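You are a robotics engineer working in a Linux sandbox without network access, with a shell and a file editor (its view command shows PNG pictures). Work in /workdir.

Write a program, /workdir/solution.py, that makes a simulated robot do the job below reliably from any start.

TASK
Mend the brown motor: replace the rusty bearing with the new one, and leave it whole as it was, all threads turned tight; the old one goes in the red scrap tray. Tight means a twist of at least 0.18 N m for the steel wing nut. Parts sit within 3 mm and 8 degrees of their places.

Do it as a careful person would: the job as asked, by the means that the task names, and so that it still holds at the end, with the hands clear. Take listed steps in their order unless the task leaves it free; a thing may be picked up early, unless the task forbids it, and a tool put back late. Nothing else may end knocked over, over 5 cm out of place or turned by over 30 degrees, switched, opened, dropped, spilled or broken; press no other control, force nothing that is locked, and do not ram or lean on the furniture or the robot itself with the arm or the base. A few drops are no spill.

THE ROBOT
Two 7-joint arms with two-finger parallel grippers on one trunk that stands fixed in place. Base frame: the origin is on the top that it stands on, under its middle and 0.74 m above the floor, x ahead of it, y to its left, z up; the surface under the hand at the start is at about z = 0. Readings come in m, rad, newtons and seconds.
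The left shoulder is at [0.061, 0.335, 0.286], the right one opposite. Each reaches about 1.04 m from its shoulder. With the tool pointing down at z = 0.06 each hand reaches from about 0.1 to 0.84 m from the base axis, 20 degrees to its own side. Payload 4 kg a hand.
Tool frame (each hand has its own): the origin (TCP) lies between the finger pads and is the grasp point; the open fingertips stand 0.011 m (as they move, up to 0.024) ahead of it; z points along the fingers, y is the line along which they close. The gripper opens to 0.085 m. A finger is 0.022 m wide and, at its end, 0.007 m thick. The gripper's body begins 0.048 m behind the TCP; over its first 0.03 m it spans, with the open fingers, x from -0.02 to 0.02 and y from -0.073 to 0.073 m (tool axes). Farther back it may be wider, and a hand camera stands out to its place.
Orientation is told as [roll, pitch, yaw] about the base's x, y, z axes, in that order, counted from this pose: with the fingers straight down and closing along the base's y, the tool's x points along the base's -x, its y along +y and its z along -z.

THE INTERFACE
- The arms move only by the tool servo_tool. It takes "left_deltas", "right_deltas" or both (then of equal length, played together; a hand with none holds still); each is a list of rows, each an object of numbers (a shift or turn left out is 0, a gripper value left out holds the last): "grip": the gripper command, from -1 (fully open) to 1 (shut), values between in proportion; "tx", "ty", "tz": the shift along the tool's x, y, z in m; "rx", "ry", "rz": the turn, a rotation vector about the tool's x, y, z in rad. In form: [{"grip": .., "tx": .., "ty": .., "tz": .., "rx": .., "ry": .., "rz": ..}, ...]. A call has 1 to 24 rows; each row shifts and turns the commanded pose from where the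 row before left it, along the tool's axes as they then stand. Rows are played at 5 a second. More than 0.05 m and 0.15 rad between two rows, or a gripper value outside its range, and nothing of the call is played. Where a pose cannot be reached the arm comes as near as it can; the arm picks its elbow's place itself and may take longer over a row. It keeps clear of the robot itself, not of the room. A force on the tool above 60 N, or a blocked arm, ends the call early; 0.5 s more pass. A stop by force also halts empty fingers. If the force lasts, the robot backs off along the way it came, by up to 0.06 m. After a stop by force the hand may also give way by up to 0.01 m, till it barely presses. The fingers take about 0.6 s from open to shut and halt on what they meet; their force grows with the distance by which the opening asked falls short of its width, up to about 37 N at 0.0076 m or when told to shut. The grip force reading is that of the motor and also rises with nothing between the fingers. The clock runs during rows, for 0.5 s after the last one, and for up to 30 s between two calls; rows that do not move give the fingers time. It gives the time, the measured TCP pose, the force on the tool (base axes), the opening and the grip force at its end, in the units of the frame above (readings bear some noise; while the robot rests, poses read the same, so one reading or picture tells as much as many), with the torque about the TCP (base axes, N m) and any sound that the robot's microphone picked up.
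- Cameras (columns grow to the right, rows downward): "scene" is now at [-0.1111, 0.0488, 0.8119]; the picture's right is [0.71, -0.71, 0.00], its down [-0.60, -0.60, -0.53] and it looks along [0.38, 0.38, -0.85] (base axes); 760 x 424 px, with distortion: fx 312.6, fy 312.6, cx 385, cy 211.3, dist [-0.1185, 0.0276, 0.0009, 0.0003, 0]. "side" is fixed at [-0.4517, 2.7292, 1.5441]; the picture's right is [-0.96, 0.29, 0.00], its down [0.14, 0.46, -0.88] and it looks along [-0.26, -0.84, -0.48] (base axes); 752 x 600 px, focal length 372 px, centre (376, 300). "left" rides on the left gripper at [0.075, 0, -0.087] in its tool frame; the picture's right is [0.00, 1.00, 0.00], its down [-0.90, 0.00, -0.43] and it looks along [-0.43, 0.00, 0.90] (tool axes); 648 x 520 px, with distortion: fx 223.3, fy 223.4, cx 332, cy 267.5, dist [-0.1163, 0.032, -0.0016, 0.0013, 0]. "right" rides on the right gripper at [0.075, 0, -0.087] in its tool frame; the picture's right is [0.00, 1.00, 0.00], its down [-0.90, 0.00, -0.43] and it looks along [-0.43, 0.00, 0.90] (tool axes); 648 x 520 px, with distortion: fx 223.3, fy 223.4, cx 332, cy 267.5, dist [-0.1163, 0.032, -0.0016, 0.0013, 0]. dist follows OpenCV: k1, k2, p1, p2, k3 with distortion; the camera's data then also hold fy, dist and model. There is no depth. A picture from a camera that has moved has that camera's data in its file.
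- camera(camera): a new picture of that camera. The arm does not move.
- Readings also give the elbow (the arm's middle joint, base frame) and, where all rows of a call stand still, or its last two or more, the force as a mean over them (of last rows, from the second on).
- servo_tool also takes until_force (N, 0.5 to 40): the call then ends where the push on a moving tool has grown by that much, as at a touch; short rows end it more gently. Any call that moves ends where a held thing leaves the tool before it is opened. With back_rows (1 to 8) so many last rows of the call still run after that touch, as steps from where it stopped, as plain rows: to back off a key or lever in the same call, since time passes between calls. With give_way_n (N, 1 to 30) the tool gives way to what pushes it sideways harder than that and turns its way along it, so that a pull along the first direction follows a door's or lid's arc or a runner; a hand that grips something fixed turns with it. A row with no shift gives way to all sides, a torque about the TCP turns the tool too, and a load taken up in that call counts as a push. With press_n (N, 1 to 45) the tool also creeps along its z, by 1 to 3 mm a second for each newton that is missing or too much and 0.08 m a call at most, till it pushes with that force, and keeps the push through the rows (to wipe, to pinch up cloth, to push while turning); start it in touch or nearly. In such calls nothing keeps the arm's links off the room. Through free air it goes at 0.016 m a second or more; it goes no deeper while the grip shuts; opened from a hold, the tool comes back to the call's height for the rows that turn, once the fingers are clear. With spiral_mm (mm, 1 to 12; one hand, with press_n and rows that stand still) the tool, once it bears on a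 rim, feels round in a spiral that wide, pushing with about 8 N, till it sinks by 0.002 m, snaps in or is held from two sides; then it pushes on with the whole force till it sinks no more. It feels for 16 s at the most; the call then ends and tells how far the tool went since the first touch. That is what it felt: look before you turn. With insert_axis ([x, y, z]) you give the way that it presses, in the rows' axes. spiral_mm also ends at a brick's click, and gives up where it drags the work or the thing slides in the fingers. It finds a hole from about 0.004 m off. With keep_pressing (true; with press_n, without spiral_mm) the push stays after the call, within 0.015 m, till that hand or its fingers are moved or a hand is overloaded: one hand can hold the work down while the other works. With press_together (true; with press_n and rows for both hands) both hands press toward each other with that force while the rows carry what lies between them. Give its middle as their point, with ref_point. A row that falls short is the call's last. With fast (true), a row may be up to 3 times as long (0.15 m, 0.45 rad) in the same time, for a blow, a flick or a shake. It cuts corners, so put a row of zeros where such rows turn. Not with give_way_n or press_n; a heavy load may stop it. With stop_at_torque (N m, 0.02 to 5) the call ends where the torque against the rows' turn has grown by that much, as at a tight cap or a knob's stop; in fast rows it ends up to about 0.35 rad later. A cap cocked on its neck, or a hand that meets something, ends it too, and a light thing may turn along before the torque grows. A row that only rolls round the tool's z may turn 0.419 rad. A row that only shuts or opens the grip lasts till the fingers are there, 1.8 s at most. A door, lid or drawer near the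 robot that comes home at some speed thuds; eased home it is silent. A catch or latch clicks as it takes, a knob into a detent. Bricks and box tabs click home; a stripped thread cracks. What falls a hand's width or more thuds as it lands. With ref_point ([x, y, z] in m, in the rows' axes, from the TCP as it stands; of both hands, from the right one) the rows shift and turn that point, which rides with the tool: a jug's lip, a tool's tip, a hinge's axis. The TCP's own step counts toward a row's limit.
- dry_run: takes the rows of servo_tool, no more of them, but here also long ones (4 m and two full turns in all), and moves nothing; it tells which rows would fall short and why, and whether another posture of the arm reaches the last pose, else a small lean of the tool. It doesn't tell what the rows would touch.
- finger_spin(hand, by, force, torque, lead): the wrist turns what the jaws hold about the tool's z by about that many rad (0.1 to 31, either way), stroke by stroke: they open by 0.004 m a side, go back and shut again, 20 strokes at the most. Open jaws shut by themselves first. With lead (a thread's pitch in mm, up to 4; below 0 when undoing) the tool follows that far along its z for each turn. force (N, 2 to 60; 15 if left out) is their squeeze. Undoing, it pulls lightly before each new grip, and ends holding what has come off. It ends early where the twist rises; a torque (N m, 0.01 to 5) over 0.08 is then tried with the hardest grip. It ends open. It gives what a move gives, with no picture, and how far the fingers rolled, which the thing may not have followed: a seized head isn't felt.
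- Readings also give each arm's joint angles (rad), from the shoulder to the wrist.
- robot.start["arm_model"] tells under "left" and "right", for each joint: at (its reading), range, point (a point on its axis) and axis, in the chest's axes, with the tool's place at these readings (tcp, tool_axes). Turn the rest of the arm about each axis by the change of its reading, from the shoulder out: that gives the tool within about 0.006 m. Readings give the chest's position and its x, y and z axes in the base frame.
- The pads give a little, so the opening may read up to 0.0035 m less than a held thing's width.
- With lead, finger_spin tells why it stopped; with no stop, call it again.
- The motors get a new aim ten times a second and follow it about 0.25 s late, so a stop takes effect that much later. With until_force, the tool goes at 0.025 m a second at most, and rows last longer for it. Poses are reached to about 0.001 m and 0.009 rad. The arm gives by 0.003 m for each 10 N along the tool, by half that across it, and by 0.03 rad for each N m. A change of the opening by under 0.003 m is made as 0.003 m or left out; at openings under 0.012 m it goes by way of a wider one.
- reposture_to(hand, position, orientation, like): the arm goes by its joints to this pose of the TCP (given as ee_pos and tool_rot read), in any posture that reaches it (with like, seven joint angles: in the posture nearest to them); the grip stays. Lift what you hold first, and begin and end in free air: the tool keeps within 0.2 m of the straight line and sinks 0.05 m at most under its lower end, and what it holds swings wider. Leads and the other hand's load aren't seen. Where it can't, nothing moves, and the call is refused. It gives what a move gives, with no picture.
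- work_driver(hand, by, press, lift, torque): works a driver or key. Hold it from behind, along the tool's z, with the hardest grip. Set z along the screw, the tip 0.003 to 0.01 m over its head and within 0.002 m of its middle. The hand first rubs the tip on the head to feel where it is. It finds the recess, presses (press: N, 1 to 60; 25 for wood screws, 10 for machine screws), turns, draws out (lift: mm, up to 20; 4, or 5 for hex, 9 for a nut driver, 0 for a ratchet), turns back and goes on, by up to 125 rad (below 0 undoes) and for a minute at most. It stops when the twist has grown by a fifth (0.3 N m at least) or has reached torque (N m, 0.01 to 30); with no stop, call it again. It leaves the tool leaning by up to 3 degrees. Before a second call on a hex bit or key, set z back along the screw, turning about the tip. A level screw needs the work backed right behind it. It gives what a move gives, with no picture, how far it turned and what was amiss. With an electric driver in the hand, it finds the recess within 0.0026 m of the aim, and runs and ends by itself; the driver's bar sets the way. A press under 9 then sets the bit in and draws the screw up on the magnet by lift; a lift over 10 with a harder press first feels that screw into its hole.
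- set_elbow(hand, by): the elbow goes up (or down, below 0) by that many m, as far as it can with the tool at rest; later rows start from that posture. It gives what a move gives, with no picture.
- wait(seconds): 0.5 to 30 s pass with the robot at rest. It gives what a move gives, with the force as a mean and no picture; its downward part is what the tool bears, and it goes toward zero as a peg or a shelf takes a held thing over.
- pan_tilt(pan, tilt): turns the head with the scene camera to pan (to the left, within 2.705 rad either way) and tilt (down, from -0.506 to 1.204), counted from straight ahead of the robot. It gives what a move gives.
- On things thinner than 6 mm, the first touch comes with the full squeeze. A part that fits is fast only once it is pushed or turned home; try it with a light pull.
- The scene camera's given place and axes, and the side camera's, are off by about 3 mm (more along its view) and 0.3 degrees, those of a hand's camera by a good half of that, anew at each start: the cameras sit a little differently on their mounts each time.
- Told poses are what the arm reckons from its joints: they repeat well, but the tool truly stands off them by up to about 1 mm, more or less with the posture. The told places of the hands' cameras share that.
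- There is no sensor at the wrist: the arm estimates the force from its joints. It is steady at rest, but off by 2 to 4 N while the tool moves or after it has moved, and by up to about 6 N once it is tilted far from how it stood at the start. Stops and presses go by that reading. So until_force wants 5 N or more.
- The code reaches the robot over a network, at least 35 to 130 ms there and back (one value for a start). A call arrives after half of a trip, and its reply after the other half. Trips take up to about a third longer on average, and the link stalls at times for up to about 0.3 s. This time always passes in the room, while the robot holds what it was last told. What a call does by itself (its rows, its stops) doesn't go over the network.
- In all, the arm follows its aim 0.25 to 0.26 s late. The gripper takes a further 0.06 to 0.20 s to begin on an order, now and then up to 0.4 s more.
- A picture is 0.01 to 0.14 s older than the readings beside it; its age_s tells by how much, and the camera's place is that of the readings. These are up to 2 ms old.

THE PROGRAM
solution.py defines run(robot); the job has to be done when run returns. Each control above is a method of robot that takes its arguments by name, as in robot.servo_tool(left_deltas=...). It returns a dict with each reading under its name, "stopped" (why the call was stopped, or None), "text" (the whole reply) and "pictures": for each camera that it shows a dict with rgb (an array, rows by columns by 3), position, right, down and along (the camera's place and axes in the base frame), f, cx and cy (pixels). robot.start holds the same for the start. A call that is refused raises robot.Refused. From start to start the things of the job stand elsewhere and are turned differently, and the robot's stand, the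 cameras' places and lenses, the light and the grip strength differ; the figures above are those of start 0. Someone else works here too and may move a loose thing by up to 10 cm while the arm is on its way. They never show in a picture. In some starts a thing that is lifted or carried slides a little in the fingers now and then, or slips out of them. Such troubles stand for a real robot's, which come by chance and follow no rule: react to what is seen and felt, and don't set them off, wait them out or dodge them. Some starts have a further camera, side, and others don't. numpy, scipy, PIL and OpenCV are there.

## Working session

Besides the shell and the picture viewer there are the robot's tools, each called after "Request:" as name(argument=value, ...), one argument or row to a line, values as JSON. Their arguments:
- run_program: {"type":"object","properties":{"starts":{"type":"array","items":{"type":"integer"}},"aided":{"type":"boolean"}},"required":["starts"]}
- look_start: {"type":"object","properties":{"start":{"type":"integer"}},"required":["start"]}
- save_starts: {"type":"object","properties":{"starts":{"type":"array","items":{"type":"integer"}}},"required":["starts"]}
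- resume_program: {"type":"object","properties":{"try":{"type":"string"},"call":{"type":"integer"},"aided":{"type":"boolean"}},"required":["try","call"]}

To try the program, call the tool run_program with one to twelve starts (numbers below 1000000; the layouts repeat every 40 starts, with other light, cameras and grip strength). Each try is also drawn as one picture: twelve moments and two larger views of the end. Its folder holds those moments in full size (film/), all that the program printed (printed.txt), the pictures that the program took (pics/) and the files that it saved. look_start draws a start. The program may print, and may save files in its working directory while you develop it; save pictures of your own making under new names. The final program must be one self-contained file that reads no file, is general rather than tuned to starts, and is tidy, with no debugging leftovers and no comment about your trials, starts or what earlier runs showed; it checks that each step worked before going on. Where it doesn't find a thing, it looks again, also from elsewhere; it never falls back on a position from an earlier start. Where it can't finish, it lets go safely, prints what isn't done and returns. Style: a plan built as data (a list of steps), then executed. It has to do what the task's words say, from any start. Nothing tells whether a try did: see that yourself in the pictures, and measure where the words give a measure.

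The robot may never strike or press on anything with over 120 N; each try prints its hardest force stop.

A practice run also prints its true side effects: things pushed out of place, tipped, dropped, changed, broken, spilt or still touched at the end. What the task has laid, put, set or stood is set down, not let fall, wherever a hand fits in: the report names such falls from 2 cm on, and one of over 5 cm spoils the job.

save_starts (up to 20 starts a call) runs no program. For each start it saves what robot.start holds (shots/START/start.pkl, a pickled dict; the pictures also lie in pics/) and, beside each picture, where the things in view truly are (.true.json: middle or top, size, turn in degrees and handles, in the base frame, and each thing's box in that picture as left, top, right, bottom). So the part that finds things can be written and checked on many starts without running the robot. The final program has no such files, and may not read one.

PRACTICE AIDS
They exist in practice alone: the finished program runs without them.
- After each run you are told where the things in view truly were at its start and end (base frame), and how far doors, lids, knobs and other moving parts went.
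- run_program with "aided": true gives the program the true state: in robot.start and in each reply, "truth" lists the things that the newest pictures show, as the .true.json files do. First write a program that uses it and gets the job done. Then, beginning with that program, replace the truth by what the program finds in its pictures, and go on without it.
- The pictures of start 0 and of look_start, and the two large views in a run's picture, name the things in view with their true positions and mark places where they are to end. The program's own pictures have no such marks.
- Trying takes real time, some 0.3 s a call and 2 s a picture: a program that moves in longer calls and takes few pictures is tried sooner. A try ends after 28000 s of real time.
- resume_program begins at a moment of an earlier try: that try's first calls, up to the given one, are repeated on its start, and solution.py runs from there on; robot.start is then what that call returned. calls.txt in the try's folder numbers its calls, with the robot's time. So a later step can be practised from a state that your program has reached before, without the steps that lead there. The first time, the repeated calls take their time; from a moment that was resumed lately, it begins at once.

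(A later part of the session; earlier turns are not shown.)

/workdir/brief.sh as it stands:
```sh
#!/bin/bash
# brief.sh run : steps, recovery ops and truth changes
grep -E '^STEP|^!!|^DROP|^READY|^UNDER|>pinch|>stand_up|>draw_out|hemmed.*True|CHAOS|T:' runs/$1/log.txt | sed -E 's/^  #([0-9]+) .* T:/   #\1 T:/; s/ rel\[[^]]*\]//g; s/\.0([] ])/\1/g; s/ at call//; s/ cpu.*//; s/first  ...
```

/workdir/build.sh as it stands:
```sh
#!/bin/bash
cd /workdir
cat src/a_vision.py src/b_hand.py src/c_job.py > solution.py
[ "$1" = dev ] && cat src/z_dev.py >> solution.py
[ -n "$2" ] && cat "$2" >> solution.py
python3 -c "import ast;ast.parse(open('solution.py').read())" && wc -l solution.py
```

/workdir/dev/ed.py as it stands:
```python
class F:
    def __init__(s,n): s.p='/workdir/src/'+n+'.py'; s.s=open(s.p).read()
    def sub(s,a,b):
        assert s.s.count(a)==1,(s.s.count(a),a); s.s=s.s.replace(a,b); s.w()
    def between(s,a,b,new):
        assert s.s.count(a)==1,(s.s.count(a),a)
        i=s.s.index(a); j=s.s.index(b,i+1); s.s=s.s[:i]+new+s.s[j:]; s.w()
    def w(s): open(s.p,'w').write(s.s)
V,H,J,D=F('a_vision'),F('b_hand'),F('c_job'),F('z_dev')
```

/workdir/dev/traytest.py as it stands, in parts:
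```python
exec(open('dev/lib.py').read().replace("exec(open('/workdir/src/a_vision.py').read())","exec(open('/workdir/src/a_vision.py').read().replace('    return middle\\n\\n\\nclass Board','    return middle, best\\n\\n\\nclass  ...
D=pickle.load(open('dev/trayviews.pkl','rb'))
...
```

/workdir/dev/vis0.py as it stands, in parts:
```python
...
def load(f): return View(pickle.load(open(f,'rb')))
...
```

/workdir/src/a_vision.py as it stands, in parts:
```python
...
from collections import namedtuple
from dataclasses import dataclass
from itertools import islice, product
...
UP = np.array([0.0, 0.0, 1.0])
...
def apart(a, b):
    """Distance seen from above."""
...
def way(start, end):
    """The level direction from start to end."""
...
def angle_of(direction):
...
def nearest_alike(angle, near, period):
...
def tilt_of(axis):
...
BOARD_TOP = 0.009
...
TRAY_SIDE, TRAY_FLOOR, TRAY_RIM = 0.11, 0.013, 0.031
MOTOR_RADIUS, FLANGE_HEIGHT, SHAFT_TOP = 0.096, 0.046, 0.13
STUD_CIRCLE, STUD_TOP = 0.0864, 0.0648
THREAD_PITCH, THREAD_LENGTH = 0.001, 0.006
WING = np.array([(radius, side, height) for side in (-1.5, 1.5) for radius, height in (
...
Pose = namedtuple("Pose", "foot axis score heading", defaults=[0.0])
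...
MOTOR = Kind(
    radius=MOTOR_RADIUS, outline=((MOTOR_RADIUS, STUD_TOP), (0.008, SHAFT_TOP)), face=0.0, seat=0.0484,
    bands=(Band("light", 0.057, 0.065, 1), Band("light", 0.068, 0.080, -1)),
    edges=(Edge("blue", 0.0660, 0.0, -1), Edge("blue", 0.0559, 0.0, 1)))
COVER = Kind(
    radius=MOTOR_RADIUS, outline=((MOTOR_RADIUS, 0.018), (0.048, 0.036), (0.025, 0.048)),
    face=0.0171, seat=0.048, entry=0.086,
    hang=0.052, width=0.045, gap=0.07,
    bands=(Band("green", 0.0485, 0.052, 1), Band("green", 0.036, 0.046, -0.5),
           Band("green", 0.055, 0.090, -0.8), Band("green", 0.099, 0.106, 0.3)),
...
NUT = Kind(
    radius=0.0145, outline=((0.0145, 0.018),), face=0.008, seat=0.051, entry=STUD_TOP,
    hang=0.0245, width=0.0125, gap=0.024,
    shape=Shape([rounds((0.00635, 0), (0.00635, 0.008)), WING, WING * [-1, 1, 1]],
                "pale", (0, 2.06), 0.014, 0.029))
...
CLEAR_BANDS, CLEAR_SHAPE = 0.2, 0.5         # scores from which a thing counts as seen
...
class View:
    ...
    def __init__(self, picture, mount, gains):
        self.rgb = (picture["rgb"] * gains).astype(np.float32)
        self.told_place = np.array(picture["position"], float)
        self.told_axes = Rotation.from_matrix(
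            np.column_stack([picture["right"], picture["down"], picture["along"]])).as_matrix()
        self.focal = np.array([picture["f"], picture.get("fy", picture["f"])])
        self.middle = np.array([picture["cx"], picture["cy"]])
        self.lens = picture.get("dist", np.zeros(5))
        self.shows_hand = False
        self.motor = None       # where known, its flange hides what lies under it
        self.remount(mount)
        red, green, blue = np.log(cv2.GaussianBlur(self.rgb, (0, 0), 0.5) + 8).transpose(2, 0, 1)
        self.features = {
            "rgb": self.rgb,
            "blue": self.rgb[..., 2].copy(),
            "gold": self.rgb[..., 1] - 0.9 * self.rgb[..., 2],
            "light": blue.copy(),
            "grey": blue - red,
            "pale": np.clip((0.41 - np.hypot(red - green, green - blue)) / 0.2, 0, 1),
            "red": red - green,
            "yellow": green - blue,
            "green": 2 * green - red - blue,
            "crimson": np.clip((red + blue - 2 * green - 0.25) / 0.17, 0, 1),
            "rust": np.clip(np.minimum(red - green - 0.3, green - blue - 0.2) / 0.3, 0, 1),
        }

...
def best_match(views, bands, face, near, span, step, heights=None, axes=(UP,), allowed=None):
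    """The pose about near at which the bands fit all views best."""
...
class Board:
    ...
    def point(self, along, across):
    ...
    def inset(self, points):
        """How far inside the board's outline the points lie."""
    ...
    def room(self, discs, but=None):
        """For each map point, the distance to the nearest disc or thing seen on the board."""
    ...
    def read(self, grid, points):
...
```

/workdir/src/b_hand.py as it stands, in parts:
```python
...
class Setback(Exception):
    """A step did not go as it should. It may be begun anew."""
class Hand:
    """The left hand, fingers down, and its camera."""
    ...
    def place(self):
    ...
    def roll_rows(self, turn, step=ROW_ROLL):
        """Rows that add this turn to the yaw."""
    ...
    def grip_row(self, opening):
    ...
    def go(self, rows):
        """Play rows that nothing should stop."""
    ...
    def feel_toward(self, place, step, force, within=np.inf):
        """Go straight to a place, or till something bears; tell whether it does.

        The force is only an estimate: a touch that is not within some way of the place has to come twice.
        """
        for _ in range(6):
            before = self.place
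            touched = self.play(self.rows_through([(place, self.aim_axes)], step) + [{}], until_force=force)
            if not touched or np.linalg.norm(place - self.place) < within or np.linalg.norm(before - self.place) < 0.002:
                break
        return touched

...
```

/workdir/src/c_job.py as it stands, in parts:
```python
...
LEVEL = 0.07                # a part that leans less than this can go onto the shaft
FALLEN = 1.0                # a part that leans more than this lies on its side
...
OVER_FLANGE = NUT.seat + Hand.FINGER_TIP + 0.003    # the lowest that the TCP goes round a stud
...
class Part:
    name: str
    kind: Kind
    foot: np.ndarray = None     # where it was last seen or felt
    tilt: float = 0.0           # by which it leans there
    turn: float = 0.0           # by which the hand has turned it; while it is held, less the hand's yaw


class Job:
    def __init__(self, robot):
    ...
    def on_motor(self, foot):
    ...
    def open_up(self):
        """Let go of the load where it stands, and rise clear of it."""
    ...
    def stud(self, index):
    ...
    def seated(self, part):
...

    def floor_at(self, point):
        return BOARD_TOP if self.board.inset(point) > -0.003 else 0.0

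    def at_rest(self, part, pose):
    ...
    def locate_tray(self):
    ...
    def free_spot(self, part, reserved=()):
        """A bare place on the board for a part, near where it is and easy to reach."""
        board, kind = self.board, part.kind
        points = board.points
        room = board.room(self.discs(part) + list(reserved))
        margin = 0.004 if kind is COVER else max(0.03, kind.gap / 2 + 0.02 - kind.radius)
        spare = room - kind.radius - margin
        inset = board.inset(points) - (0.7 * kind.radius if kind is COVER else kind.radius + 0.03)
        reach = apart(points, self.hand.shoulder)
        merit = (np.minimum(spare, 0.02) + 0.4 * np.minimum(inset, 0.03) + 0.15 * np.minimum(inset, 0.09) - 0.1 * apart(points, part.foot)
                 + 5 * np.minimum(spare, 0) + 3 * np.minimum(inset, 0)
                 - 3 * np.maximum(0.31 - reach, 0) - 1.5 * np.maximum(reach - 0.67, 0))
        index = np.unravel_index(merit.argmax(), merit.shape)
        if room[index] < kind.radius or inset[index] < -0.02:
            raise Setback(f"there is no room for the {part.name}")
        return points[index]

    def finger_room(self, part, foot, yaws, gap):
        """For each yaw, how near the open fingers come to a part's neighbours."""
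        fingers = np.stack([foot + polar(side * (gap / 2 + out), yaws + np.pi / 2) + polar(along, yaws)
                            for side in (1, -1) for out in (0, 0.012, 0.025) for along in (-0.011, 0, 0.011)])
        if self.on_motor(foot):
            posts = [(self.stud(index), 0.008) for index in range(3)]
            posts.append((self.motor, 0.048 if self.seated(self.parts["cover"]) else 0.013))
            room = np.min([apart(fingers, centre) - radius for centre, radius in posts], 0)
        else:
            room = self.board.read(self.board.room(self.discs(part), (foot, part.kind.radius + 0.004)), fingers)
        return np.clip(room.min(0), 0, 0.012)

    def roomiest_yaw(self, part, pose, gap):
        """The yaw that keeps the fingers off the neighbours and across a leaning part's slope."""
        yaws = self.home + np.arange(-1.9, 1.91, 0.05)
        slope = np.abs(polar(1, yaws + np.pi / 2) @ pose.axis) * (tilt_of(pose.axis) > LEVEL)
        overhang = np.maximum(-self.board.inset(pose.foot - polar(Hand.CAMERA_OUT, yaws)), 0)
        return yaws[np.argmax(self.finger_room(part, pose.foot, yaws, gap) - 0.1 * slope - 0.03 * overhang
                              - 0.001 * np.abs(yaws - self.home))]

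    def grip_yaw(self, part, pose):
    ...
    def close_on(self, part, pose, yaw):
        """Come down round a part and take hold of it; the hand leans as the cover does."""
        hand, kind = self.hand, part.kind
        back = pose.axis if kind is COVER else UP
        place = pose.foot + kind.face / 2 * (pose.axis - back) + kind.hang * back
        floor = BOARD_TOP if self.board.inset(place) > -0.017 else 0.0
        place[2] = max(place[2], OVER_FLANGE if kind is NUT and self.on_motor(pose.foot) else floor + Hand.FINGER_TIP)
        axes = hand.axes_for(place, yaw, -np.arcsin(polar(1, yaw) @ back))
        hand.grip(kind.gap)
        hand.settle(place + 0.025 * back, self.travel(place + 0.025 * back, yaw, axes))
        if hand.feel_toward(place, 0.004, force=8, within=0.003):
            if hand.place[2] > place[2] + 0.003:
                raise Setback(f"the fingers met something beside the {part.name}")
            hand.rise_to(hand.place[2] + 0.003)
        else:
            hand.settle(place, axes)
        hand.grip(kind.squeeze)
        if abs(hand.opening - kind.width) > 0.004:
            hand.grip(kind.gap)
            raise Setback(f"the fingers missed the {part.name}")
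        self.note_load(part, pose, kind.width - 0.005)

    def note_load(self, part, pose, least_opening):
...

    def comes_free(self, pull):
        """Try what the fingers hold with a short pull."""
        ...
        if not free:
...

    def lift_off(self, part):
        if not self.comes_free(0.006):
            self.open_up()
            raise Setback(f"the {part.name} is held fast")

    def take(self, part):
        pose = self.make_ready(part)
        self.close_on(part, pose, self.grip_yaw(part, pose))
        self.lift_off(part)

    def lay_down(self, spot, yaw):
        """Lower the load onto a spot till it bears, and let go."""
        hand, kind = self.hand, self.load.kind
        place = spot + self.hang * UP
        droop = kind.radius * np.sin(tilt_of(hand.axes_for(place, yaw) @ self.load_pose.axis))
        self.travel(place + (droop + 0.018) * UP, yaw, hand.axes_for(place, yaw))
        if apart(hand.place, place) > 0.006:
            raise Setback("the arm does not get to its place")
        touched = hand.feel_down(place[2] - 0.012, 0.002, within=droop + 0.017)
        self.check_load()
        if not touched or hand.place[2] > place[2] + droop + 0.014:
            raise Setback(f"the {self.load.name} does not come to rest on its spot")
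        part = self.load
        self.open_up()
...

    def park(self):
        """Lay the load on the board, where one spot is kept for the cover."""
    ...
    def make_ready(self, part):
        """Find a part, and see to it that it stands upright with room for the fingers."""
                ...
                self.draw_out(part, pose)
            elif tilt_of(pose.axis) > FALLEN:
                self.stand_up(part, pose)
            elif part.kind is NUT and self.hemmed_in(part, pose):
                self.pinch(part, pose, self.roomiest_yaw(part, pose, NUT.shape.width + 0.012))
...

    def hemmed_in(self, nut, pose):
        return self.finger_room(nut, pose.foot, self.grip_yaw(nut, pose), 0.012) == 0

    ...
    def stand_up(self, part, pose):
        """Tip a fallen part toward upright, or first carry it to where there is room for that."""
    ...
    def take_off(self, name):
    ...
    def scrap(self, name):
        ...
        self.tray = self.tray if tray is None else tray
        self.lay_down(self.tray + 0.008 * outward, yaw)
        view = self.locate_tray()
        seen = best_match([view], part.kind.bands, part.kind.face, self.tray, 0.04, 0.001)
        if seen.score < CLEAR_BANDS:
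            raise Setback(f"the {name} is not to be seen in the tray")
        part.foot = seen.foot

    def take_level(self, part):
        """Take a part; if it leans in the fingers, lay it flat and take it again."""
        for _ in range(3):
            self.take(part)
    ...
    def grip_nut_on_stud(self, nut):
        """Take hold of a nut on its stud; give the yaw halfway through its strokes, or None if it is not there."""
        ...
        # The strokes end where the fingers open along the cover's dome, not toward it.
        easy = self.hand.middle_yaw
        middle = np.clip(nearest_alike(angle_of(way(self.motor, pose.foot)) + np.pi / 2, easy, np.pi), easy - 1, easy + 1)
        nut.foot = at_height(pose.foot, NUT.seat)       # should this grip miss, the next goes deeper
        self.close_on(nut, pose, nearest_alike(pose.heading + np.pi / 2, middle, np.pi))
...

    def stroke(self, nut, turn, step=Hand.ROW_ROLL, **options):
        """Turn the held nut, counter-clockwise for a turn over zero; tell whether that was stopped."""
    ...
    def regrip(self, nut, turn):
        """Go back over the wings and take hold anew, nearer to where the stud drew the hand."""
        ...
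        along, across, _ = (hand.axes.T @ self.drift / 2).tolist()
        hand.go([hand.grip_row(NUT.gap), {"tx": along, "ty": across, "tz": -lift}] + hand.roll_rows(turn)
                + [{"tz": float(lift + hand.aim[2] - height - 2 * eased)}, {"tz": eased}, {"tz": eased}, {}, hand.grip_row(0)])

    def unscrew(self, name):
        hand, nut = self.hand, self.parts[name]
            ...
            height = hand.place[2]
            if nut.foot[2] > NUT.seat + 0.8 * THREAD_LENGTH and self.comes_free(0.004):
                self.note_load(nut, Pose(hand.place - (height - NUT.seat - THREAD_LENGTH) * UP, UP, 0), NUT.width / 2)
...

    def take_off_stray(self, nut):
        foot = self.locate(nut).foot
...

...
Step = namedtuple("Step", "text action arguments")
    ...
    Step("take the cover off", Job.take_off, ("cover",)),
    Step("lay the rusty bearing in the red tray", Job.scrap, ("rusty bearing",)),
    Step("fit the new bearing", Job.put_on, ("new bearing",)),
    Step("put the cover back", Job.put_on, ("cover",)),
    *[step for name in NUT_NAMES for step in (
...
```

```bash
cd /workdir && python - <<'E'
exec(open('dev/ed.py').read())
V.sub("(red + blue - 2 * green - 0.25) / 0.17","(red + blue - 2 * green - 0.25) / 0.12")
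V.sub("best, middle = 0.6, None","best, middle = 0.5, None")
V.sub("from dataclasses import dataclass","from dataclasses import dataclass, field")
V.sub("MOTOR_RADIUS, FLANGE_HEIGHT, SHAFT_TOP = 0.096, 0.046, 0.13\n","MOTOR_RADIUS, FLANGE_HEIGHT, SHAFT_TOP = 0.096, 0.046, 0.13\nDOME_RADIUS, STATOR_RADIUS = 0.048, 0.057\n")
J.sub('''less the hand's yaw

''','''less the hand's yaw
    failed_grips: list = field(default_factory=list)    # the foot and the hand's yaw of each

''')
J.sub('''    def floor_at(self, point):
        return BOARD_TOP if self.board.inset(point) > -0.003 else 0.0
''','''    def floor_at(self, point, overhang=0.003):
        """The height of what is under a point."""
        if self.on_motor(point):
            return MOTOR.seat
        if self.tray is not None and apart(point, self.tray) < TRAY_SIDE / 2:
            return TRAY_FLOOR
        return BOARD_TOP if self.board.inset(point) > -overhang else 0.0
''')
J.sub('''            posts = [(self.stud(index), 0.008) for index in range(3)]
            posts.append((self.motor, 0.048 if self.seated(self.parts["cover"]) else 0.013))
''','''            core = STATOR_RADIUS if apart(foot, self.motor) > 0.05 else 0.013
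            posts = [(self.stud(index), 0.008) for index in range(3)]
            posts.append((self.motor, DOME_RADIUS if self.seated(self.parts["cover"]) else core))
''')
J.sub("return np.clip(room.min(0), 0, 0.012)","return np.minimum(room.min(0), 0.012)")
J.sub("self.grip_yaw(nut, pose), 0.012) == 0","self.grip_yaw(nut, pose), 0.012) <= 0")
J.sub('''        """The yaw that keeps the fingers off the neighbours and across a leaning part's slope."""''','''        """The yaw that keeps the fingers off the neighbours, across a part's slope and away from grips that failed."""''')
J.sub('''        return yaws[np.argmax(self.finger_room(part, pose.foot, yaws, gap) - 0.1 * slope - 0.03 * overhang
                              - 0.001 * np.abs(yaws - self.home))]
''','''        failed = sum(np.cos(yaws - yaw) ** 16 for foot, yaw in part.failed_grips if apart(foot, pose.foot) < 0.005)
        return yaws[np.argmax(self.finger_room(part, pose.foot, yaws, gap) - 0.1 * slope - 0.03 * overhang
                              - 0.01 * failed - 0.001 * np.abs(yaws - self.home))]
''')
J.sub('''        floor = BOARD_TOP if self.board.inset(place) > -0.017 else 0.0
        place[2] = max(place[2], OVER_FLANGE if kind is NUT and self.on_motor(pose.foot) else floor + Hand.FINGER_TIP)
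''','''        lowest = self.floor_at(pose.foot, 0.017) + Hand.FINGER_TIP
        place[2] = max(place[2], OVER_FLANGE if kind is NUT and self.on_motor(pose.foot) else lowest)
''')
J.between('    def comes_free(self, pull):','    def lay_down(','''    def lift_off(self, part):
        """Lift the load a little. Where the fingertips bear on something, the first pull only eases them."""
        hand, height = self.hand, self.hand.place[2]
        for _ in range(3):
            hand.go([{"tz": -0.006}, {}])
            if hand.place[2] > height + 0.0025:
                return
            if hand.reading["left_ft_force"][2] < -6:
                break
        self.open_up()
        raise Setback(f"the {part.name} is held fast")

    def take(self, part):
        pose = self.make_ready(part)
        yaw = self.grip_yaw(part, pose)
        try:
            self.close_on(part, pose, yaw)
            self.lift_off(part)
        except Setback:
            part.failed_grips.append((pose.foot, yaw))
            raise

''')
J.sub('''    def unscrew(self, name):''','''    def comes_free(self):
        """Try the held nut with a short pull."""
        hand, height, pull = self.hand, self.hand.place[2], 0.004
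        hand.go([{"tz": -pull}, {}])
        free = hand.place[2] - height > 0.0025
        if not free:
            hand.go([{"tz": pull}])
        return free

    def unscrew(self, name):''')
J.sub("self.comes_free(0.004)","self.comes_free()")
J.sub('''        self.lay_down(self.tray + 0.008 * outward, yaw)
        view = self.locate_tray()
        seen = best_match([view], part.kind.bands, part.kind.face, self.tray, 0.04, 0.001)
        if seen.score < CLEAR_BANDS:
            raise Setback(f"the {name} is not to be seen in the tray")
''','''        self.lay_down(self.tray + 0.008 * outward, yaw)

    def check_tray(self, name):
        part = self.parts[name]
        view = self.locate_tray()
        seen = best_match([view], part.kind.bands, part.kind.face, self.tray, 0.04, 0.001)
        if seen.score < CLEAR_BANDS:
            self.scrap(name)
            raise Setback(f"the {name} was not to be seen in the tray")
''')
J.sub('''Job.scrap, ("rusty bearing",)),
''','''Job.scrap, ("rusty bearing",)),
    Step("see that it lies there", Job.check_tray, ("rusty bearing",)),
''')
E
sed -i 's/best, middle = 0.6, None/best, middle = 0.5, None/' dev/traytest.py; python dev/traytest.py | cut -c1-400; grep -n "0\.048" src/*.py | cut -c1-150
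```

```text
38.31344151496887
(0.01, 461.0, '025_start21', 26, True, 0.3)
(0.12, 92.9, '025_start15', 42, True, 0.3)
(0.7, 3.7, '025_start28', 64, False, 0.3)
(0.7, 4.0, '025_start18', 43, False, 0.3)
(0.7, 5.5, '021_start34', 31, False, 0.3)
(0.71, 3.3, '024_start32', 34, False, 0.3)
(0.72, 3.1, '024_start28', 31, False, 0.3)
(0.75, 0.7, '021_start28', 31, False, 0.3)
(0.75, 2.5, '021_start33', 33, False, 0.3)
(0.77, 1.7, '021_start27', 31, False, 0.3)
(0.77, 4.0, '025_start18', 32, False, 0.3)
(0.78, 1.5, '025_start7', 44, False, 0.3)
(0.78, 1.6, '025_start23', 31, False, 0.3)
(0.78, 2.5, '021_start28', 26, False, 0.3)
8.2 0.87
[(0.29, 64.5, '024_start35', 48), (0.3, 63.4, '021_start29', 2), (0.33, 62.2, '024_start36', 51), (0.55, 17.0, '021_start25', 64), (0.6, 11.3, '021_start28', 82), (0.67, 15.4, '024_start37', 6), (0.7, 7.0, '021_start29', 4), (0.73, 18.2, '025_start23', 1)]
src/a_vision.py:88:DOME_RADIUS, STATOR_RADIUS = 0.048, 0.057
src/a_vision.py:122:    radius=MOTOR_RADIUS, outline=((MOTOR_RADIUS, STUD_TOP), (0.008, SHAFT_TOP)), face=0.0, seat=0.0484,
src/a_vision.py:126:    radius=MOTOR_RADIUS, outline=((MOTOR_RADIUS, 0.018), (0.048, 0.036), (0.025, 0.048)),
src/a_vision.py:127:    face=0.0171, seat=0.048, entry=0.086,
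src/a_vision.py:129:    bands=(Band("green", 0.0485, 0.052, 1), Band("green", 0.036, 0.046, -0.5),
```

```bash
cd /workdir && ./brief.sh 025_start7 150 | sed -n 1,200p | grep -vE 'T:cei' | head -90
```

```text
STEP find the motor 0
STEP take the canopy off 33
STEP take the nut off 55
STEP take the second wing nut off 102
STEP take the third wing nut off 153
CHAOS third wing nut row 6 [546 492.7 100.6]
   #198 T:stenut[546 492 66]t0y174
!! take the third wing nut off: CHAOS: the held thing left the tool
!! freeing the hand: the third wing nut slipped out
   #216 T:motcov[479 554 72]t0y-126 stenut[549 503 66]t0y161 ceimot[479 554 71]t0y-126
!! take the third wing nut off: the fingers lost the third wing nut
STEP make room for the cover 239
STEP take the cover off 246
   #265 T:rusbea[479 554 74]t0y-127
STEP lay the rusty bearing in the red tray 268
CHAOS rusty bearing row 11 [305.7 461.8 136.9]
   #286 T:rusbea[350 484 15]t0y-110
!! lay the rusty bearing in the red tray: CHAOS: the held thing left the tool
!! freeing the hand: the rusty bearing slipped out
   #313 T:rusbea[349 483 15]t0y-115
!! lay the rusty bearing in the red tray: stopped in row 4 (left hand): the held thing left the tool; the commanded pose is now the measured one
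!! freeing the hand: the rusty bearing slipped out
   #340 T:rusbea[199 401 142]t6y-120
   #343 T:rusbea[233 418 40]t12y-120
   #344 T:rusbea[233 419 21]t10y-120
   #345 T:rusbea[232 417 19]t0y-120
STEP fit the new bearing 352
   #380 T:newbea[480 554 141]t0y4
STEP put the cover back 396
   #421 T:motcov[478 555 160]t0y-126
STEP set the nut on its stud 437
STEP turn the nut tight 457
STEP set the second wing nut on its stud 500
   #520 T:stenut[367 368 15]t118y-167
!! set the second wing nut on its stud: stopped in row 5 (left hand): the held thing left the tool; the commanded pose is now the measured one
!! freeing the hand: the second wing nut slipped out
 >stand_up second wing nut P([368.9 360.6 18.8] t62.0@102 s0.72 h102)
 >pinch second wing nut P([368.9 360.6 18.8] t62.0@102 s0.72 h102) -1.3590
   #550 T:crecan[418 373 21]t0y-133
   #551 T:crecan[407 370 32]t45y-126
   #553 T:crecan[423 368 21]t0y-145 stenut[367 367 15]t108y-166
   #554 T:stenut[359 372 15]t118y180
!! set the second wing nut on its stud: stopped in row 3 (left hand): the held thing left the tool; the commanded pose is now the measured one
!! freeing the hand: the second wing nut slipped out
 >stand_up second wing nut P([358.7 364.6 18.8] t62.0@87 s0.72 h87)
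 >pinch second wing nut P([358.7 364.6 18.8] t62.0@87 s0.72 h87) -1.6208
   #590 T:stenut[357 381 49]t117y38
 >stand_up second wing nut P([588.1 692.9 18.8] t62.0@-51 s0.72 h309)
 >pinch second wing nut P([588.1 692.9 18.8] t62.0@-51 s0.72 h309) -4.0270 0.6100
   #614 T:stenut[591 693 15]t88y46
!! set the second wing nut on its stud: stopped in row 1 (left hand): the held thing left the tool; the commanded pose is now the measured one
   #616 T:stenut[592 693 15]t90y48
 >stand_up second wing nut P([586.9 698.1 18.8] t62.0@-44 s0.74 h316)
 >pinch second wing nut P([586.9 698.1 18.8] t62.0@-44 s0.74 h316) -3.9020 0.6100
   #643 T:stenut[590 695 23]t87y54
   #645 T:stenut[609 677 53]t2y117
   #648 T:stenut[608 678 18]t0y117
STEP turn the second wing nut tight 670
STEP set the third wing nut on its stud 712
STEP turn the third wing nut tight 734
STEP put the canopy back 778
CHAOS canopy row 10 [478.7 553.5 174.6]
   #807 T:crecan[432 360 21]t0y-76
!! put the canopy back: CHAOS: the held thing left the tool
!! freeing the hand: the canopy slipped out
!! The motor is mended.
```

```bash
cd /workdir && awk '/^  #19[5-9] /,/^  #225 /' runs/025_start7/log.txt | grep -v PIC | cut -c1-190; echo; awk '/^  #540 /,/^  #556 /' runs/025_start7/log.txt | grep -v PIC | cut -c1-210
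```

```text
  #195 454s 2r  [545.7 492.7 84.6] r3,-3,-0.852 F2,0,0 M0.07 o12.7 J0.3,1.1,1.3,-1.2  
 =comes_free 0.0040 -> True
 =free_spot third wing nut (([595.0 741.3 9.0] 0.0960)) -> [503.0 391.3 9.0]
 >lay_down [503.0 391.3 9.0] -3.0770
  #196 456s 2r  [545.9 492.5 100.7] r4,0,-0.852 F-0,2,2 M0.21 o12.7 J0.3,1.0,1.3,-1.2  
CHAOS third wing nut row 6 [546.0 492.7 100.6]
  #198 460s 7r  [546.0 492.7 100.6] r-3,2,-3.080 F-0,2,1 M0.21 o0.0 J-0.6,0.7,-0.4,-0.0 CHAOS: the held thing left the tool  T:stenut[546.0 492.0 66.0]t0y174 rel[0.0 -0.7 -34.6]
!! take the third wing nut off: CHAOS: the held thing left the tool
 >recover 
  #200 464s 0r second=1.5 [545.9 492.8 100.7] r-3,2,-3.080 F-0,2,1 M0.22 o0.0 J-0.6,0.7,-0.4,-0.0  
!! freeing the hand: the third wing nut slipped out
 >recover 
  #202 466s 1r  [546.0 492.7 100.7] r-3,2,-3.080 F-0,2,1 M0.23 o12.1 J-0.6,0.7,-0.4,-0.0  
  #203 467s 4r  [546.1 492.6 150.6] r-3,3,-3.079 F0,-0,1 M0.25 o12.1 J-0.6,0.7,-0.4,0.0  
  #204 468s 2r  [546.2 492.5 175.0] r-3,3,-3.080 F-0,-0,0 M0.21 o12.1 J-0.6,0.6,-0.4,0.0  
  #205 470s 8r  [410.0 548.6 174.1] r-3,2,-3.080 F0,0,1 M0.08 o12.1 J-0.9,0.4,-0.5,0.3  
 =best_match (v20) . 0.0171 [485.3 554.0 48.0] 0.0200 0.0010 -> P([485.3 553.0 48.0] t0.0@0 s0.75 h0)
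 =fit_edges (v20) . P([485.3 553.0 48.0] t0.0@0 s0.75 h0) 2 -> P([485.3 553.6 48.0] t0.0@0 s0.99 h0)
 =threefold_angle v20 . [485.3 553.6 59.0] -> (1.3055 0.8819)
  #208 474s 6r  [470.9 486.8 174.9] r-3,2,-3.080 F0,1,0 M0.26 o12.1 J-0.7,0.5,-0.4,0.1  
 =fit_shape v21 . [546.2 492.2 57.0] 0.0060 -> P([546.4 492.5 57.0] t0.0@0 s0.84 h84)
 >close_on third wing nut P([546.4 492.5 57.0] t0.0@0 s0.84 h84) -3.2416
  #211 476s 1r  [470.8 486.9 174.8] r-3,2,-3.080 F-0,1,0 M0.26 o23.9 J-0.7,0.5,-0.4,0.1  
  #212 478s 7r  [546.3 491.8 106.3] r-2,0,3.042 F0,1,1 M0.22 o23.9 J-0.6,0.7,-0.4,0.1  
 >settle [546.4 492.5 106.5] .
  #213 480s 8r until_=8 [546.0 491.6 81.4] r-2,0,3.042 F2,-0,-0 M0.17 o23.9 J-0.6,0.8,-0.4,0.1  
 >settle [546.4 492.5 81.5] .
  #214 481s 2r  [546.7 492.5 81.5] r-2,0,3.042 F2,-1,-0 M0.24 o23.9 J-0.6,0.8,-0.4,0.1  
  #215 482s 1r  [546.7 492.4 81.5] r-2,0,3.042 F1,-1,0 M0.23 o12.7 J-0.6,0.8,-0.4,0.1  
  #216 485s 6r  [553.6 485.3 84.0] r11,-23,-0.876 F2,1,2 M0.24 o0.0 J0.3,1.0,1.2,-1.2 stopped in row 6 (left hand): the held thing left the tool; the commanded pose is now the   T:motcov[479
!! take the third wing nut off: the fingers lost the third wing nut
 >recover 
  #218 487s 1r  [551.9 483.1 82.8] r3,-23,-0.880 F0,-2,2 M0.04 o11.5 J0.3,1.0,1.2,-1.2  
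  #219 488s 4r  [551.5 486.0 132.9] r7,-21,-0.878 F1,-1,0 M0.15 o12.1 J0.3,1.0,1.3,-1.2  
  #220 489s 3r  [551.7 485.7 175.3] r7,-21,-0.878 F2,0,-0 M0.12 o12.1 J0.3,0.9,1.3,-1.2  
  #221 492s 7r  [550.8 486.4 174.9] r12,19,-3.079 F-0,-0,0 M0.20 o12.1 J-0.6,0.6,-0.4,0.0  
  #222 494s 8r  [411.0 548.5 174.9] r5,2,-3.079 F2,-0,-1 M0.26 o12.1 J-0.9,0.4,-0.4,0.3  
 =best_match (v22) . 0.0171 [485.3 553.6 48.0] 0.0200 0.0010 -> P([479.3 554.6 48.0] t0.0@0 s0.75 h0)
 =fit_edges (v22) . P([479.3 554.6 48.0] t0.0@0 s0.75 h0) 2 -> P([479.6 554.2 48.0] t0.0@0 s1.00 h0)
 =threefold_angle v22 . [479.6 554.2 59.0] -> (1.4590 0.8431)
  #225 497s 6r  [474.5 497.9 174.7] r4,-2,-3.079 F-1,-0,0 M0.15 o12.1 J-0.7,0.5,-0.5,0.1  
```

```bash
cd /workdir && awk '/>stand_up second/{c++} c==1' runs/025_start7/log.txt | grep -v PIC | head -32 | cut -c1-230; grep -E 'canopy ->|canopy.*->|lay_down' runs/025_start7/log.txt | head -5 | cut -c1-160
```

```text
 >stand_up second wing nut P([368.9 360.6 18.8] t62.0@102 s0.72 h102)
  #539 1009s 7r  [305.8 428.4 270.5] r-2,-2,-3.074 F1,-0,1 M0.25 o12.1 J1.2,0.4,2.0,0.9  
  #542 1014s 13r  [535.3 650.3 269.4] r-2,-2,-3.074 F-0,-0,-0 M0.00 o12.1 J-0.1,0.8,1.1,0.9  
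  #545 DRY 'every row is in reach'
 >pinch second wing nut P([368.9 360.6 18.8] t62.0@102 s0.72 h102) -1.3590
  #546 1016s 1r  [535.2 650.3 269.4] r-2,-2,-3.074 F-0,-0,-0 M-0.01 o42.8 J-0.1,0.8,1.1,0.9  
  #547 1019s 6r  [535.6 650.4 269.0] r0,0,-1.363 F3,0,1 M0.22 o42.8 J-0.1,0.9,1.4,-0.6  
  #548 1024s 13r  [365.4 373.0 93.1] r-2,0,-1.358 F-0,-1,-0 M0.15 o42.8 J0.3,0.4,0.6,-1.2  
 >settle [366.3 372.7 91.8] .
  #549 1024s 2r  [366.0 372.0 92.1] r-2,0,-1.358 F-1,-1,0 M0.16 o42.8 J0.3,0.4,0.6,-1.2  
  #550 1027s 12r until_=8 [366.1 373.7 54.4] r0,0,-1.356 F0,0,2 M0.20 o43.1 J0.2,0.5,0.5,-1.1 TOUCH  T:crecan[418.0 373.0 21.0]t0y-133 rel[51.9 -0.7 -33.4]
  #551 1028s 4r until_=8 [365.5 372.2 41.0] r3,0,-1.356 F-3,0,6 M0.13 o44.0 J0.2,0.5,0.4,-1.0   T:crecan[407.0 370.0 32.0]t45y-126 rel[41.5 -2.2 -9.0]
  #552 1030s 6r until_=8 [367.1 373.0 41.0] r6,0,-1.353 F-1,1,4 M0.16 o44.0 J0.2,0.5,0.4,-1.0 TOUCH 
  #553 1031s 1r  [367.0 371.4 43.2] r-4,-7,-1.361 F0,-2,11 M0.14 o9.6 J0.2,0.5,0.4,-1.0   T:crecan[423.0 368.0 21.0]t0y-145 rel[56.0 -3.4 -22.2] stenut[367.0 367.0 15.0]t108y-166 rel[0.0 -4.4 -28.2]
 >lay_down [595.0 685.3 9.0] -4.0770
  #554 1032s 3r  [366.2 372.5 67.3] r-3,-1,-1.360 F0,-0,0 M0.20 o0.0 J0.2,0.5,0.5,-1.1 stopped in row 3 (left hand): the held thing left the tool; the commanded pose is now the   T:stenut[359.0 372.0 15.0]t118y180 rel[-7.2 -0.5 -5
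!! set the second wing nut on its stud: stopped in row 3 (left hand): the held thing left the tool; the commanded pose is now the measured one
 >recover 
  #556 1035s 0r second=1.5 [366.4 372.4 67.4] r-5,-1,-1.360 F0,-0,1 M0.23 o0.0 J0.2,0.5,0.5,-1.1  
!! freeing the hand: the second wing nut slipped out
 >recover 
  #558 1037s 1r  [366.4 372.4 67.4] r-5,-1,-1.360 F0,-0,0 M0.24 o12.1 J0.2,0.5,0.5,-1.1  
  #559 1038s 4r  [366.0 372.9 117.9] r-3,-1,-1.360 F2,-0,-1 M0.19 o12.1 J0.4,0.4,0.7,-1.2  
  #560 1040s 3r  [366.4 372.9 175.2] r-3,-1,-1.360 F-1,-0,-1 M0.17 o12.1 J0.5,0.2,0.7,-1.4  
  #561 1042s 6r  [366.8 372.8 174.9] r2,-5,-3.079 F0,-0,1 M0.18 o12.1 J-0.5,0.2,-0.5,-0.1  
  #562 1044s 9r  [405.5 549.9 174.0] r0,-5,-3.077 F0,0,2 M0.11 o12.1 J-0.8,0.4,-0.4,0.3  
 =best_match (v78) . 0.0171 [480.4 554.4 48.0] 0.0200 0.0010 -> P([480.4 554.4 48.0] t0.0@0 s0.76 h0)
 =fit_edges (v78) . P([480.4 554.4 48.0] t0.0@0 s0.76 h0) 2 -> P([480.3 554.2 48.0] t0.0@0 s0.99 h0)
 =threefold_angle v78 . [480.3 554.2 59.0] -> (1.4500 1.1163)
  #565 1048s 6r  [326.1 515.7 174.8] r0,-5,-3.077 F2,2,1 M0.23 o12.1 J-0.9,0.2,-0.4,0.4  
 =fit_shape v79 . [400.8 520.3 51.0] 0.0060 -> P([402.8 521.3 51.0] t0.0@0 s0.16 h48)
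 =best_match (v79) . 0 [400.8 520.3 64.8] 0.0040 0.0001 -> P([400.6 519.6 64.8] t0.0@0 s0.39 h0)
 =grip_yaw canopy P([484.8 555.0 96.0] t0.0@0 s0.93 h0) -> -3.0770
 =free_spot canopy (([595.0 741.3 9.0] 0.0960)) -> [415.0 371.3 9.0]
 >lay_down [415.0 371.3 9.0] -3.0770
 >lay_down [653.0 591.3 9.0] -3.0770
 >lay_down [367.0 283.3 9.0] -3.0770
```

```bash
cd /workdir && python - <<'E'
exec(open('dev/ed.py').read())
J.between('    def comes_free(self):','    def take_off_stray(','''    def comes_free(self, nut):
        """Try a nut that is near the end of its thread with a short pull; if it follows, it is the load."""
        hand, height, pull = self.hand, self.hand.place[2], 0.004
        if nut.foot[2] < NUT.seat + 0.8 * THREAD_LENGTH:
            return False
        hand.go([{"tz": -pull}, {}])
        if hand.place[2] < height + 0.0025:
            hand.go([{"tz": pull}])
            return False
        self.note_load(nut, Pose(hand.place - (height - NUT.seat - THREAD_LENGTH) * UP, UP, 0), NUT.width / 2)
        return True

    def unscrew(self, name):
        hand, nut = self.hand, self.parts[name]
        middle = self.grip_nut_on_stud(nut)
        if middle is None:
            return self.take_off_stray(nut)
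        for strokes in range(25):
            if self.comes_free(nut):
                return self.park()
            if strokes:
                self.regrip(nut, -np.pi)
            if self.stroke(nut, middle + np.pi / 2 - hand.yaw):
                raise Setback(hand.reading["stopped"])
        raise Setback(f"the {name} does not come off")

''')
J.sub('''            elif tilt_of(pose.axis) > FALLEN:
                self.stand_up(part, pose)
''','''            elif part.tilt > FALLEN and self.neighbours(part):
                self.take_off(self.neighbours(part)[0].name)
            elif part.tilt > FALLEN:
                self.stand_up(part, pose)
''')
J.sub('''    def hemmed_in(self, nut, pose):''','''    def neighbours(self, part):
        """The small parts that stand on the board so near a fallen one that the fingers may meet them."""
        reach = part.kind.shape.width / 2 + 0.02
        return [other for other in self.parts.values()
                if other.kind is not COVER and other.foot is not None and other.tilt < LEVEL
                and other.foot[2] < BOARD_TOP + 0.002 and apart(other.foot, part.foot) < reach + other.kind.radius]

    def hemmed_in(self, nut, pose):''')
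E
grep -n "comes_free" src/*.py; ./build.sh dev dev/chaos.py; awk 'length>120{print FILENAME": "FNR": "length}' src/[abc]_*.py
```

```text
src/c_job.py:726:    def comes_free(self, nut):
src/c_job.py:744:            if self.comes_free(nut):
src/z_dev.py:83:for _n in ('free_spot', 'grip_yaw', 'comes_free', 'hemmed_in'): _wrap(Job, _n)
1706 solution.py
src/b_hand.py: 183: 121
src/c_job.py: 314: 138
src/c_job.py: 702: 122
src/c_job.py: 724: 127
```

```bash
cd /workdir && python - <<'E'
exec(open('dev/ed.py').read())
H.sub('''            if not touched or np.linalg.norm(place - self.place) < within or np.linalg.norm(before - self.place) < 0.002:
''','''            left, gone = np.linalg.norm([place - self.place, before - self.place], axis=1)
            if not touched or left < within or gone < 0.002:
''')
J.sub('''        merit = (np.minimum(spare, 0.02) + 0.4 * np.minimum(inset, 0.03) + 0.15 * np.minimum(inset, 0.09) - 0.1 * apart(points, part.foot)
                 + 5 * np.minimum(spare, 0) + 3 * np.minimum(inset, 0)
''','''        merit = (np.minimum(spare, 0.02) + 0.4 * np.minimum(inset, 0.03) + 0.15 * np.minimum(inset, 0.09)
                 + 5 * np.minimum(spare, 0) + 3 * np.minimum(inset, 0) - 0.1 * apart(points, part.foot)
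''')
J.sub('''        easy = self.hand.middle_yaw
        middle = np.clip(nearest_alike(angle_of(way(self.motor, pose.foot)) + np.pi / 2, easy, np.pi), easy - 1, easy + 1)
''','''        easy, along_dome = self.hand.middle_yaw, angle_of(way(self.motor, pose.foot)) + np.pi / 2
        middle = np.clip(nearest_alike(along_dome, easy, np.pi), easy - 1, easy + 1)
''')
J.sub('''        hand.go([hand.grip_row(NUT.gap), {"tx": along, "ty": across, "tz": -lift}] + hand.roll_rows(turn)
                + [{"tz": float(lift + hand.aim[2] - height - 2 * eased)}, {"tz": eased}, {"tz": eased}, {}, hand.grip_row(0)])
''','''        up = [hand.grip_row(NUT.gap), {"tx": along, "ty": across, "tz": -lift}]
        down = [{"tz": float(lift + hand.aim[2] - height - 2 * eased)}, {"tz": eased}, {"tz": eased}, {}]
        hand.go(up + hand.roll_rows(turn) + down + [hand.grip_row(0)])
''')
E
sed -i "s/^_P = .*/_P = {'cover': 0.15, 'canopy': 0.25, 'rusty': 0.9, 'new': 0.6, 'nut': 0.35}/" dev/chaos.py; ./build.sh dev dev/chaos.py
```

```text
1708 solution.py
```

Request:
run_program(
  starts=[140,141,143,144,145,146,148,149,152,153,155,156],
  aided=true,
)

```text
start 140: the program ran to its end; ended at 1509 s after 769 calls; force stops 1, the hardest at 60 N; side effects: none; picture: runs/026_start140/film.png
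truly, at the start (base frame, m): new bearing middle [0.303, 0.613, 0.01], turned 113.0 degrees; motor top cover middle [0.484, 0.555, 0.072], turned -135.0 degrees; cream canopy middle [0.484, 0.555, 0.108], turned -135.0 degrees; steel wing nut middle [0.546, 0.494, 0.06], turned -135.0 degrees; steel wing nut middle [0.507, 0.639, 0.06], turned -135.0 degrees; steel wing nut middle [0.401, 0.533, 0.06], turned -135.0 degrees; red scrap tray top [0.226, 0.417, 0.013], turned -135.0 degrees; blue work t-shirt middle [0.258, 0.078, 0.044], its own corners (two of the hem, then the upper outer ends) [[0.186, 0.139, 0.003], [0.278, 0.084, 0.002], [0.113, 0.047, 0.012], [0.252, 0.168, 0.001]], the middle of its top edge [0.313, -0.021, 0.004], 12% lying open; ceiling fan motor middle [0.484, 0.555, 0.071], turned -135.0 degrees; ceiling fan job board middle [0.495, 0.544, 0.016], turned -135.0 degrees; red scrap tray middle [0.226, 0.417, 0.02], turned -135.0 degrees; bright starting coil middle [0.152, -0.11, 0.034], turned -45.0 degrees; dark running coil middle [0.103, -0.06, 0.034], turned -45.0 degrees
truly, at the end (base frame, m): new bearing middle [0.484, 0.555, 0.074], turned 113.0 degrees; motor top cover middle [0.484, 0.554, 0.072], turned -136.0 degrees; cream canopy middle [0.484, 0.555, 0.108], turned -137.0 degrees; steel wing nut middle [0.544, 0.493, 0.06], turned 107.0 degrees; steel wing nut middle [0.507, 0.638, 0.06], turned 98.0 degrees; steel wing nut middle [0.4, 0.533, 0.06], turned 113.0 degrees; rusty bearing middle [0.228, 0.419, 0.019], turned -103.0 degrees; red scrap tray top [0.226, 0.417, 0.013], turned -135.0 degrees; ceiling fan motor middle [0.484, 0.555, 0.071], turned -136.0 degrees; ceiling fan job board middle [0.495, 0.544,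 0.016], turned -135.0 degrees; blue work t-shirt middle [0.258, 0.078, 0.044], its own corners (two of the hem, then the upper outer ends) [[0.186, 0.139, 0.003], [0.278, 0.084, 0.002], [0.113, 0.047, 0.012], [0.252, 0.168, 0.001]], the middle of its top edge [0.313, -0.021, 0.004], 12% lying open; red scrap tray middle [0.226, 0.417, 0.02], turned -135.0 degrees; ceiling fan leaflet middle [0.708, 0.317, 0.133], turned -129.0 degrees; bright starting coil middle [0.152, -0.11, 0.034], turned -45.0 degrees; dark running coil middle [0.103, -0.06, 0.034], turned -45.0 degrees
lay the rusty bearing in the red tray: CHAOS: the held thing left the tool
freeing the hand: the rusty bearing slipped out
lay the rusty bearing in the red tray: stopped in row 1 (left hand): the force on the tool passed its limit at
lay the rusty bearing in the red tray: CHAOS: the held thing left the tool
freeing the hand: the rusty bearing slipped out
set the third wing nut on its stud: CHAOS: the held thing left the tool
freeing the hand: the third wing nut slipped out
The motor is mended.

start 141: the program ran to its end; ended at 1554 s after 845 calls; force stops 0; side effects: none; picture: runs/026_start141/film.png
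truly, at the start (base frame, m): new bearing middle [0.347, 0.467, 0.015], turned 122.0 degrees; motor top cover middle [0.484, 0.555, 0.072], turned -135.0 degrees; cream canopy middle [0.484, 0.555, 0.108], turned -135.0 degrees; steel wing nut middle [0.546, 0.494, 0.06], turned -135.0 degrees; steel wing nut middle [0.507, 0.639, 0.06], turned -135.0 degrees; steel wing nut middle [0.401, 0.533, 0.06], turned -135.0 degrees; red scrap tray top [0.226, 0.417, 0.013], turned -135.0 degrees; blue work t-shirt middle [0.258, 0.078, 0.044], its own corners (two of the hem, then the upper outer ends) [[0.186, 0.139, 0.003], [0.278, 0.084, 0.002], [0.113, 0.047, 0.012], [0.252, 0.168, 0.001]], the middle of its top edge [0.313, -0.021, 0.004], 12% lying open; bright starting coil middle [0.152, -0.11, 0.034], turned -45.0 degrees; ceiling fan motor middle [0.484, 0.555, 0.071], turned -135.0 degrees; dark running coil middle [0.103, -0.06, 0.034], turned -45.0 degrees; ceiling fan job board middle [0.495, 0.544, 0.016], turned -135.0 degrees; dark running coil middle [0.117, -0.145, 0.034], turned -45.0 degrees; red scrap tray middle [0.226, 0.417, 0.02], turned -135.0 degrees; bright starting coil middle [0.067, -0.095, 0.034], turned -45.0 degrees; ceiling fan leaflet middle [0.682, 0.32, 0.133], turned -137.0 degrees
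truly, at the end (base frame, m): motor top cover middle [0.483, 0.556, 0.072], turned -135.0 degrees; cream canopy middle [0.484, 0.556, 0.108], turned -134.0 degrees; steel wing nut middle [0.544, 0.494, 0.06], turned -135.0 degrees; steel wing nut middle [0.506, 0.639, 0.06], turned 151.0 degrees; steel wing nut middle [0.4, 0.533, 0.06], turned 150.0 degrees; rusty bearing middle [0.23, 0.418, 0.019], turned -90.0 degrees; red scrap tray top [0.226, 0.417, 0.013], turned -135.0 degrees; ceiling fan motor middle [0.484, 0.555, 0.071], turned -135.0 degrees; ceiling fan job board middle [0.495, 0.545, 0.016], turned -135.0 degrees; blue work t-shirt middle [0.258, 0.078, 0.044], its own corners (two of the hem, then the upper outer ends) [[0.186, 0.139, 0.003], [0.278, 0.084, 0.002], [0.113, 0.047, 0.012], [0.252, 0.168, 0.001]], the middle of its top edge [0.313, -0.021, 0.004], 12% lying open; ceiling fan leaflet middle [0.682, 0.32, 0.133], turned -137.0 degrees; red scrap tray middle [0.226, 0.417, 0.02], turned -135.0 degrees; bright starting coil middle [0.152, -0.11, 0.034], turned -45.0 degrees; dark running coil middle [0.103, -0.06, 0.034], turned -45.0 degrees; dark running coil middle [0.117, -0.145, 0.034], turned -45.0 degrees; bright starting coil middle [0.067, -0.095, 0.034], turned -45.0 degrees
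take the first wing nut off: the first wing nut does not come to rest on its spot
freeing the hand: the first wing nut does not come to rest on its spot
take the second wing nut off: CHAOS: the held thing left the tool
freeing the hand: the second wing nut slipped out
take the third wing nut off: CHAOS: the held thing left the tool
freeing the hand: the third wing nut slipped out
lay the rusty bearing in the red tray: CHAOS: the held thing left the tool
freeing the hand: the rusty bearing slipped out
fit the new bearing: CHAOS: the held thing left the tool
freeing the hand: the new bearing slipped out
fit the new bearing: CHAOS: the held thing left the tool
freeing the hand: the new bearing slipped out
set the second wing nut on its stud: stopped in row 13 (left hand): the held thing left the tool; the commande
freeing the hand: the second wing nut slipped out
The motor is mended.

start 143: the program ran to its end; ended at 1107 s after 638 calls; force stops 0; side effects: none; picture: runs/026_start143/film.png
truly, at the start (base frame, m): new bearing middle [0.468, 0.734, 0.015], turned -118.0 degrees; motor top cover middle [0.52, 0.59, 0.072], turned -135.0 degrees; cream canopy middle [0.52, 0.59, 0.108], turned -135.0 degrees; steel wing nut middle [0.581, 0.529, 0.06], turned -135.0 degrees; steel wing nut middle [0.542, 0.674, 0.06], turned -135.0 degrees; steel wing nut middle [0.436, 0.568, 0.06], turned -135.0 degrees; red scrap tray top [0.262, 0.452, 0.013], turned -135.0 degrees; blue work t-shirt middle [0.293, 0.114, 0.044], its own corners (two of the hem, then the upper outer ends) [[0.222, 0.174, 0.003], [0.313, 0.119, 0.002], [0.148, 0.083, 0.012], [0.287, 0.204, 0.001]], the middle of its top edge [0.348, 0.014, 0.004], 12% lying open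; ceiling fan motor middle [0.52, 0.59, 0.071], turned -135.0 degrees; bright starting coil middle [0.187, -0.074, 0.034], turned -45.0 degrees; ceiling fan job board middle [0.53, 0.58, 0.016], turned -135.0 degrees; dark running coil middle [0.138, -0.025, 0.034], turned -45.0 degrees; dark running coil middle [0.152, -0.11, 0.034], turned -45.0 degrees; red scrap tray middle [0.262, 0.452, 0.02], turned -135.0 degrees; bright starting coil middle [0.103, -0.06, 0.034], turned -45.0 degrees; bright starting coil middle [0.117, -0.145, 0.034], turned -45.0 degrees
truly, at the end (base frame, m): motor top cover middle [0.521, 0.589, 0.072], turned -135.0 degrees; cream canopy middle [0.62, 0.714, 0.021], turned -140.0 degrees; steel wing nut middle [0.702, 0.589, 0.018], turned 163.0 degrees; steel wing nut middle [0.551, 0.675, 0.015], turned -115.0 degrees; steel wing nut middle [0.394, 0.513, 0.018], turned 165.0 degrees; rusty bearing middle [0.266, 0.454, 0.019], turned -112.0 degrees; red scrap tray top [0.262, 0.452, 0.013], turned -135.0 degrees; ceiling fan motor middle [0.521, 0.59, 0.071], turned -135.0 degrees; ceiling fan job board middle [0.531, 0.58, 0.016], turned -135.0 degrees; blue work t-shirt middle [0.293, 0.114, 0.044], its own corners (two of the hem, then the upper outer ends) [[0.222, 0.174, 0.003], [0.313, 0.119, 0.002], [0.148, 0.083, 0.012], [0.287, 0.204, 0.001]], the middle of its top edge [0.348, 0.014, 0.004], 12% lying open; bright starting coil middle [0.187, -0.074, 0.034], turned -45.0 degrees; dark running coil middle [0.138, -0.025, 0.034], turned -45.0 degrees; dark running coil middle [0.152, -0.11, 0.034], turned -45.0 degrees; ceiling fan leaflet middle [0.767, 0.393, 0.133], turned -134.0 degrees; bright starting coil middle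 [0.103, -0.06, 0.034], turned -45.0 degrees; bright starting coil middle [0.117, -0.145, 0.034], turned -45.0 degrees
take the canopy off: CHAOS: the held thing left the tool
freeing the hand: the canopy slipped out
take the canopy off: CHAOS: the held thing left the tool
freeing the hand: the canopy slipped out
take the third wing nut off: CHAOS: the held thing left the tool
freeing the hand: the third wing nut slipped out
fit the new bearing: CHAOS: the held thing left the tool
freeing the hand: the new bearing slipped out
set the first wing nut on its stud: CHAOS: the held thing left the tool
freeing the hand: the first wing nut slipped out
set the first wing nut on its stud: the arm does not get to its place
set the first wing nut on its stud: the arm does not get to its place
set the first wing nut on its stud: the arm does not get to its place
set the first wing nut on its stud: the arm does not get to its place
set the first wing nut on its stud: the arm does not get to its place
set the first wing nut on its stud: the arm does not get to its place
set the first wing nut on its stud: the arm does not get to its place
Not done: set the first wing nut on its stud; turn the first wing nut tight; set the second wing nut on its st

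start 144: the program ran to its end; ended at 1386 s after 705 calls; force stops 1, the hardest at 60 N; side effects: none; picture: runs/026_start144/film.png
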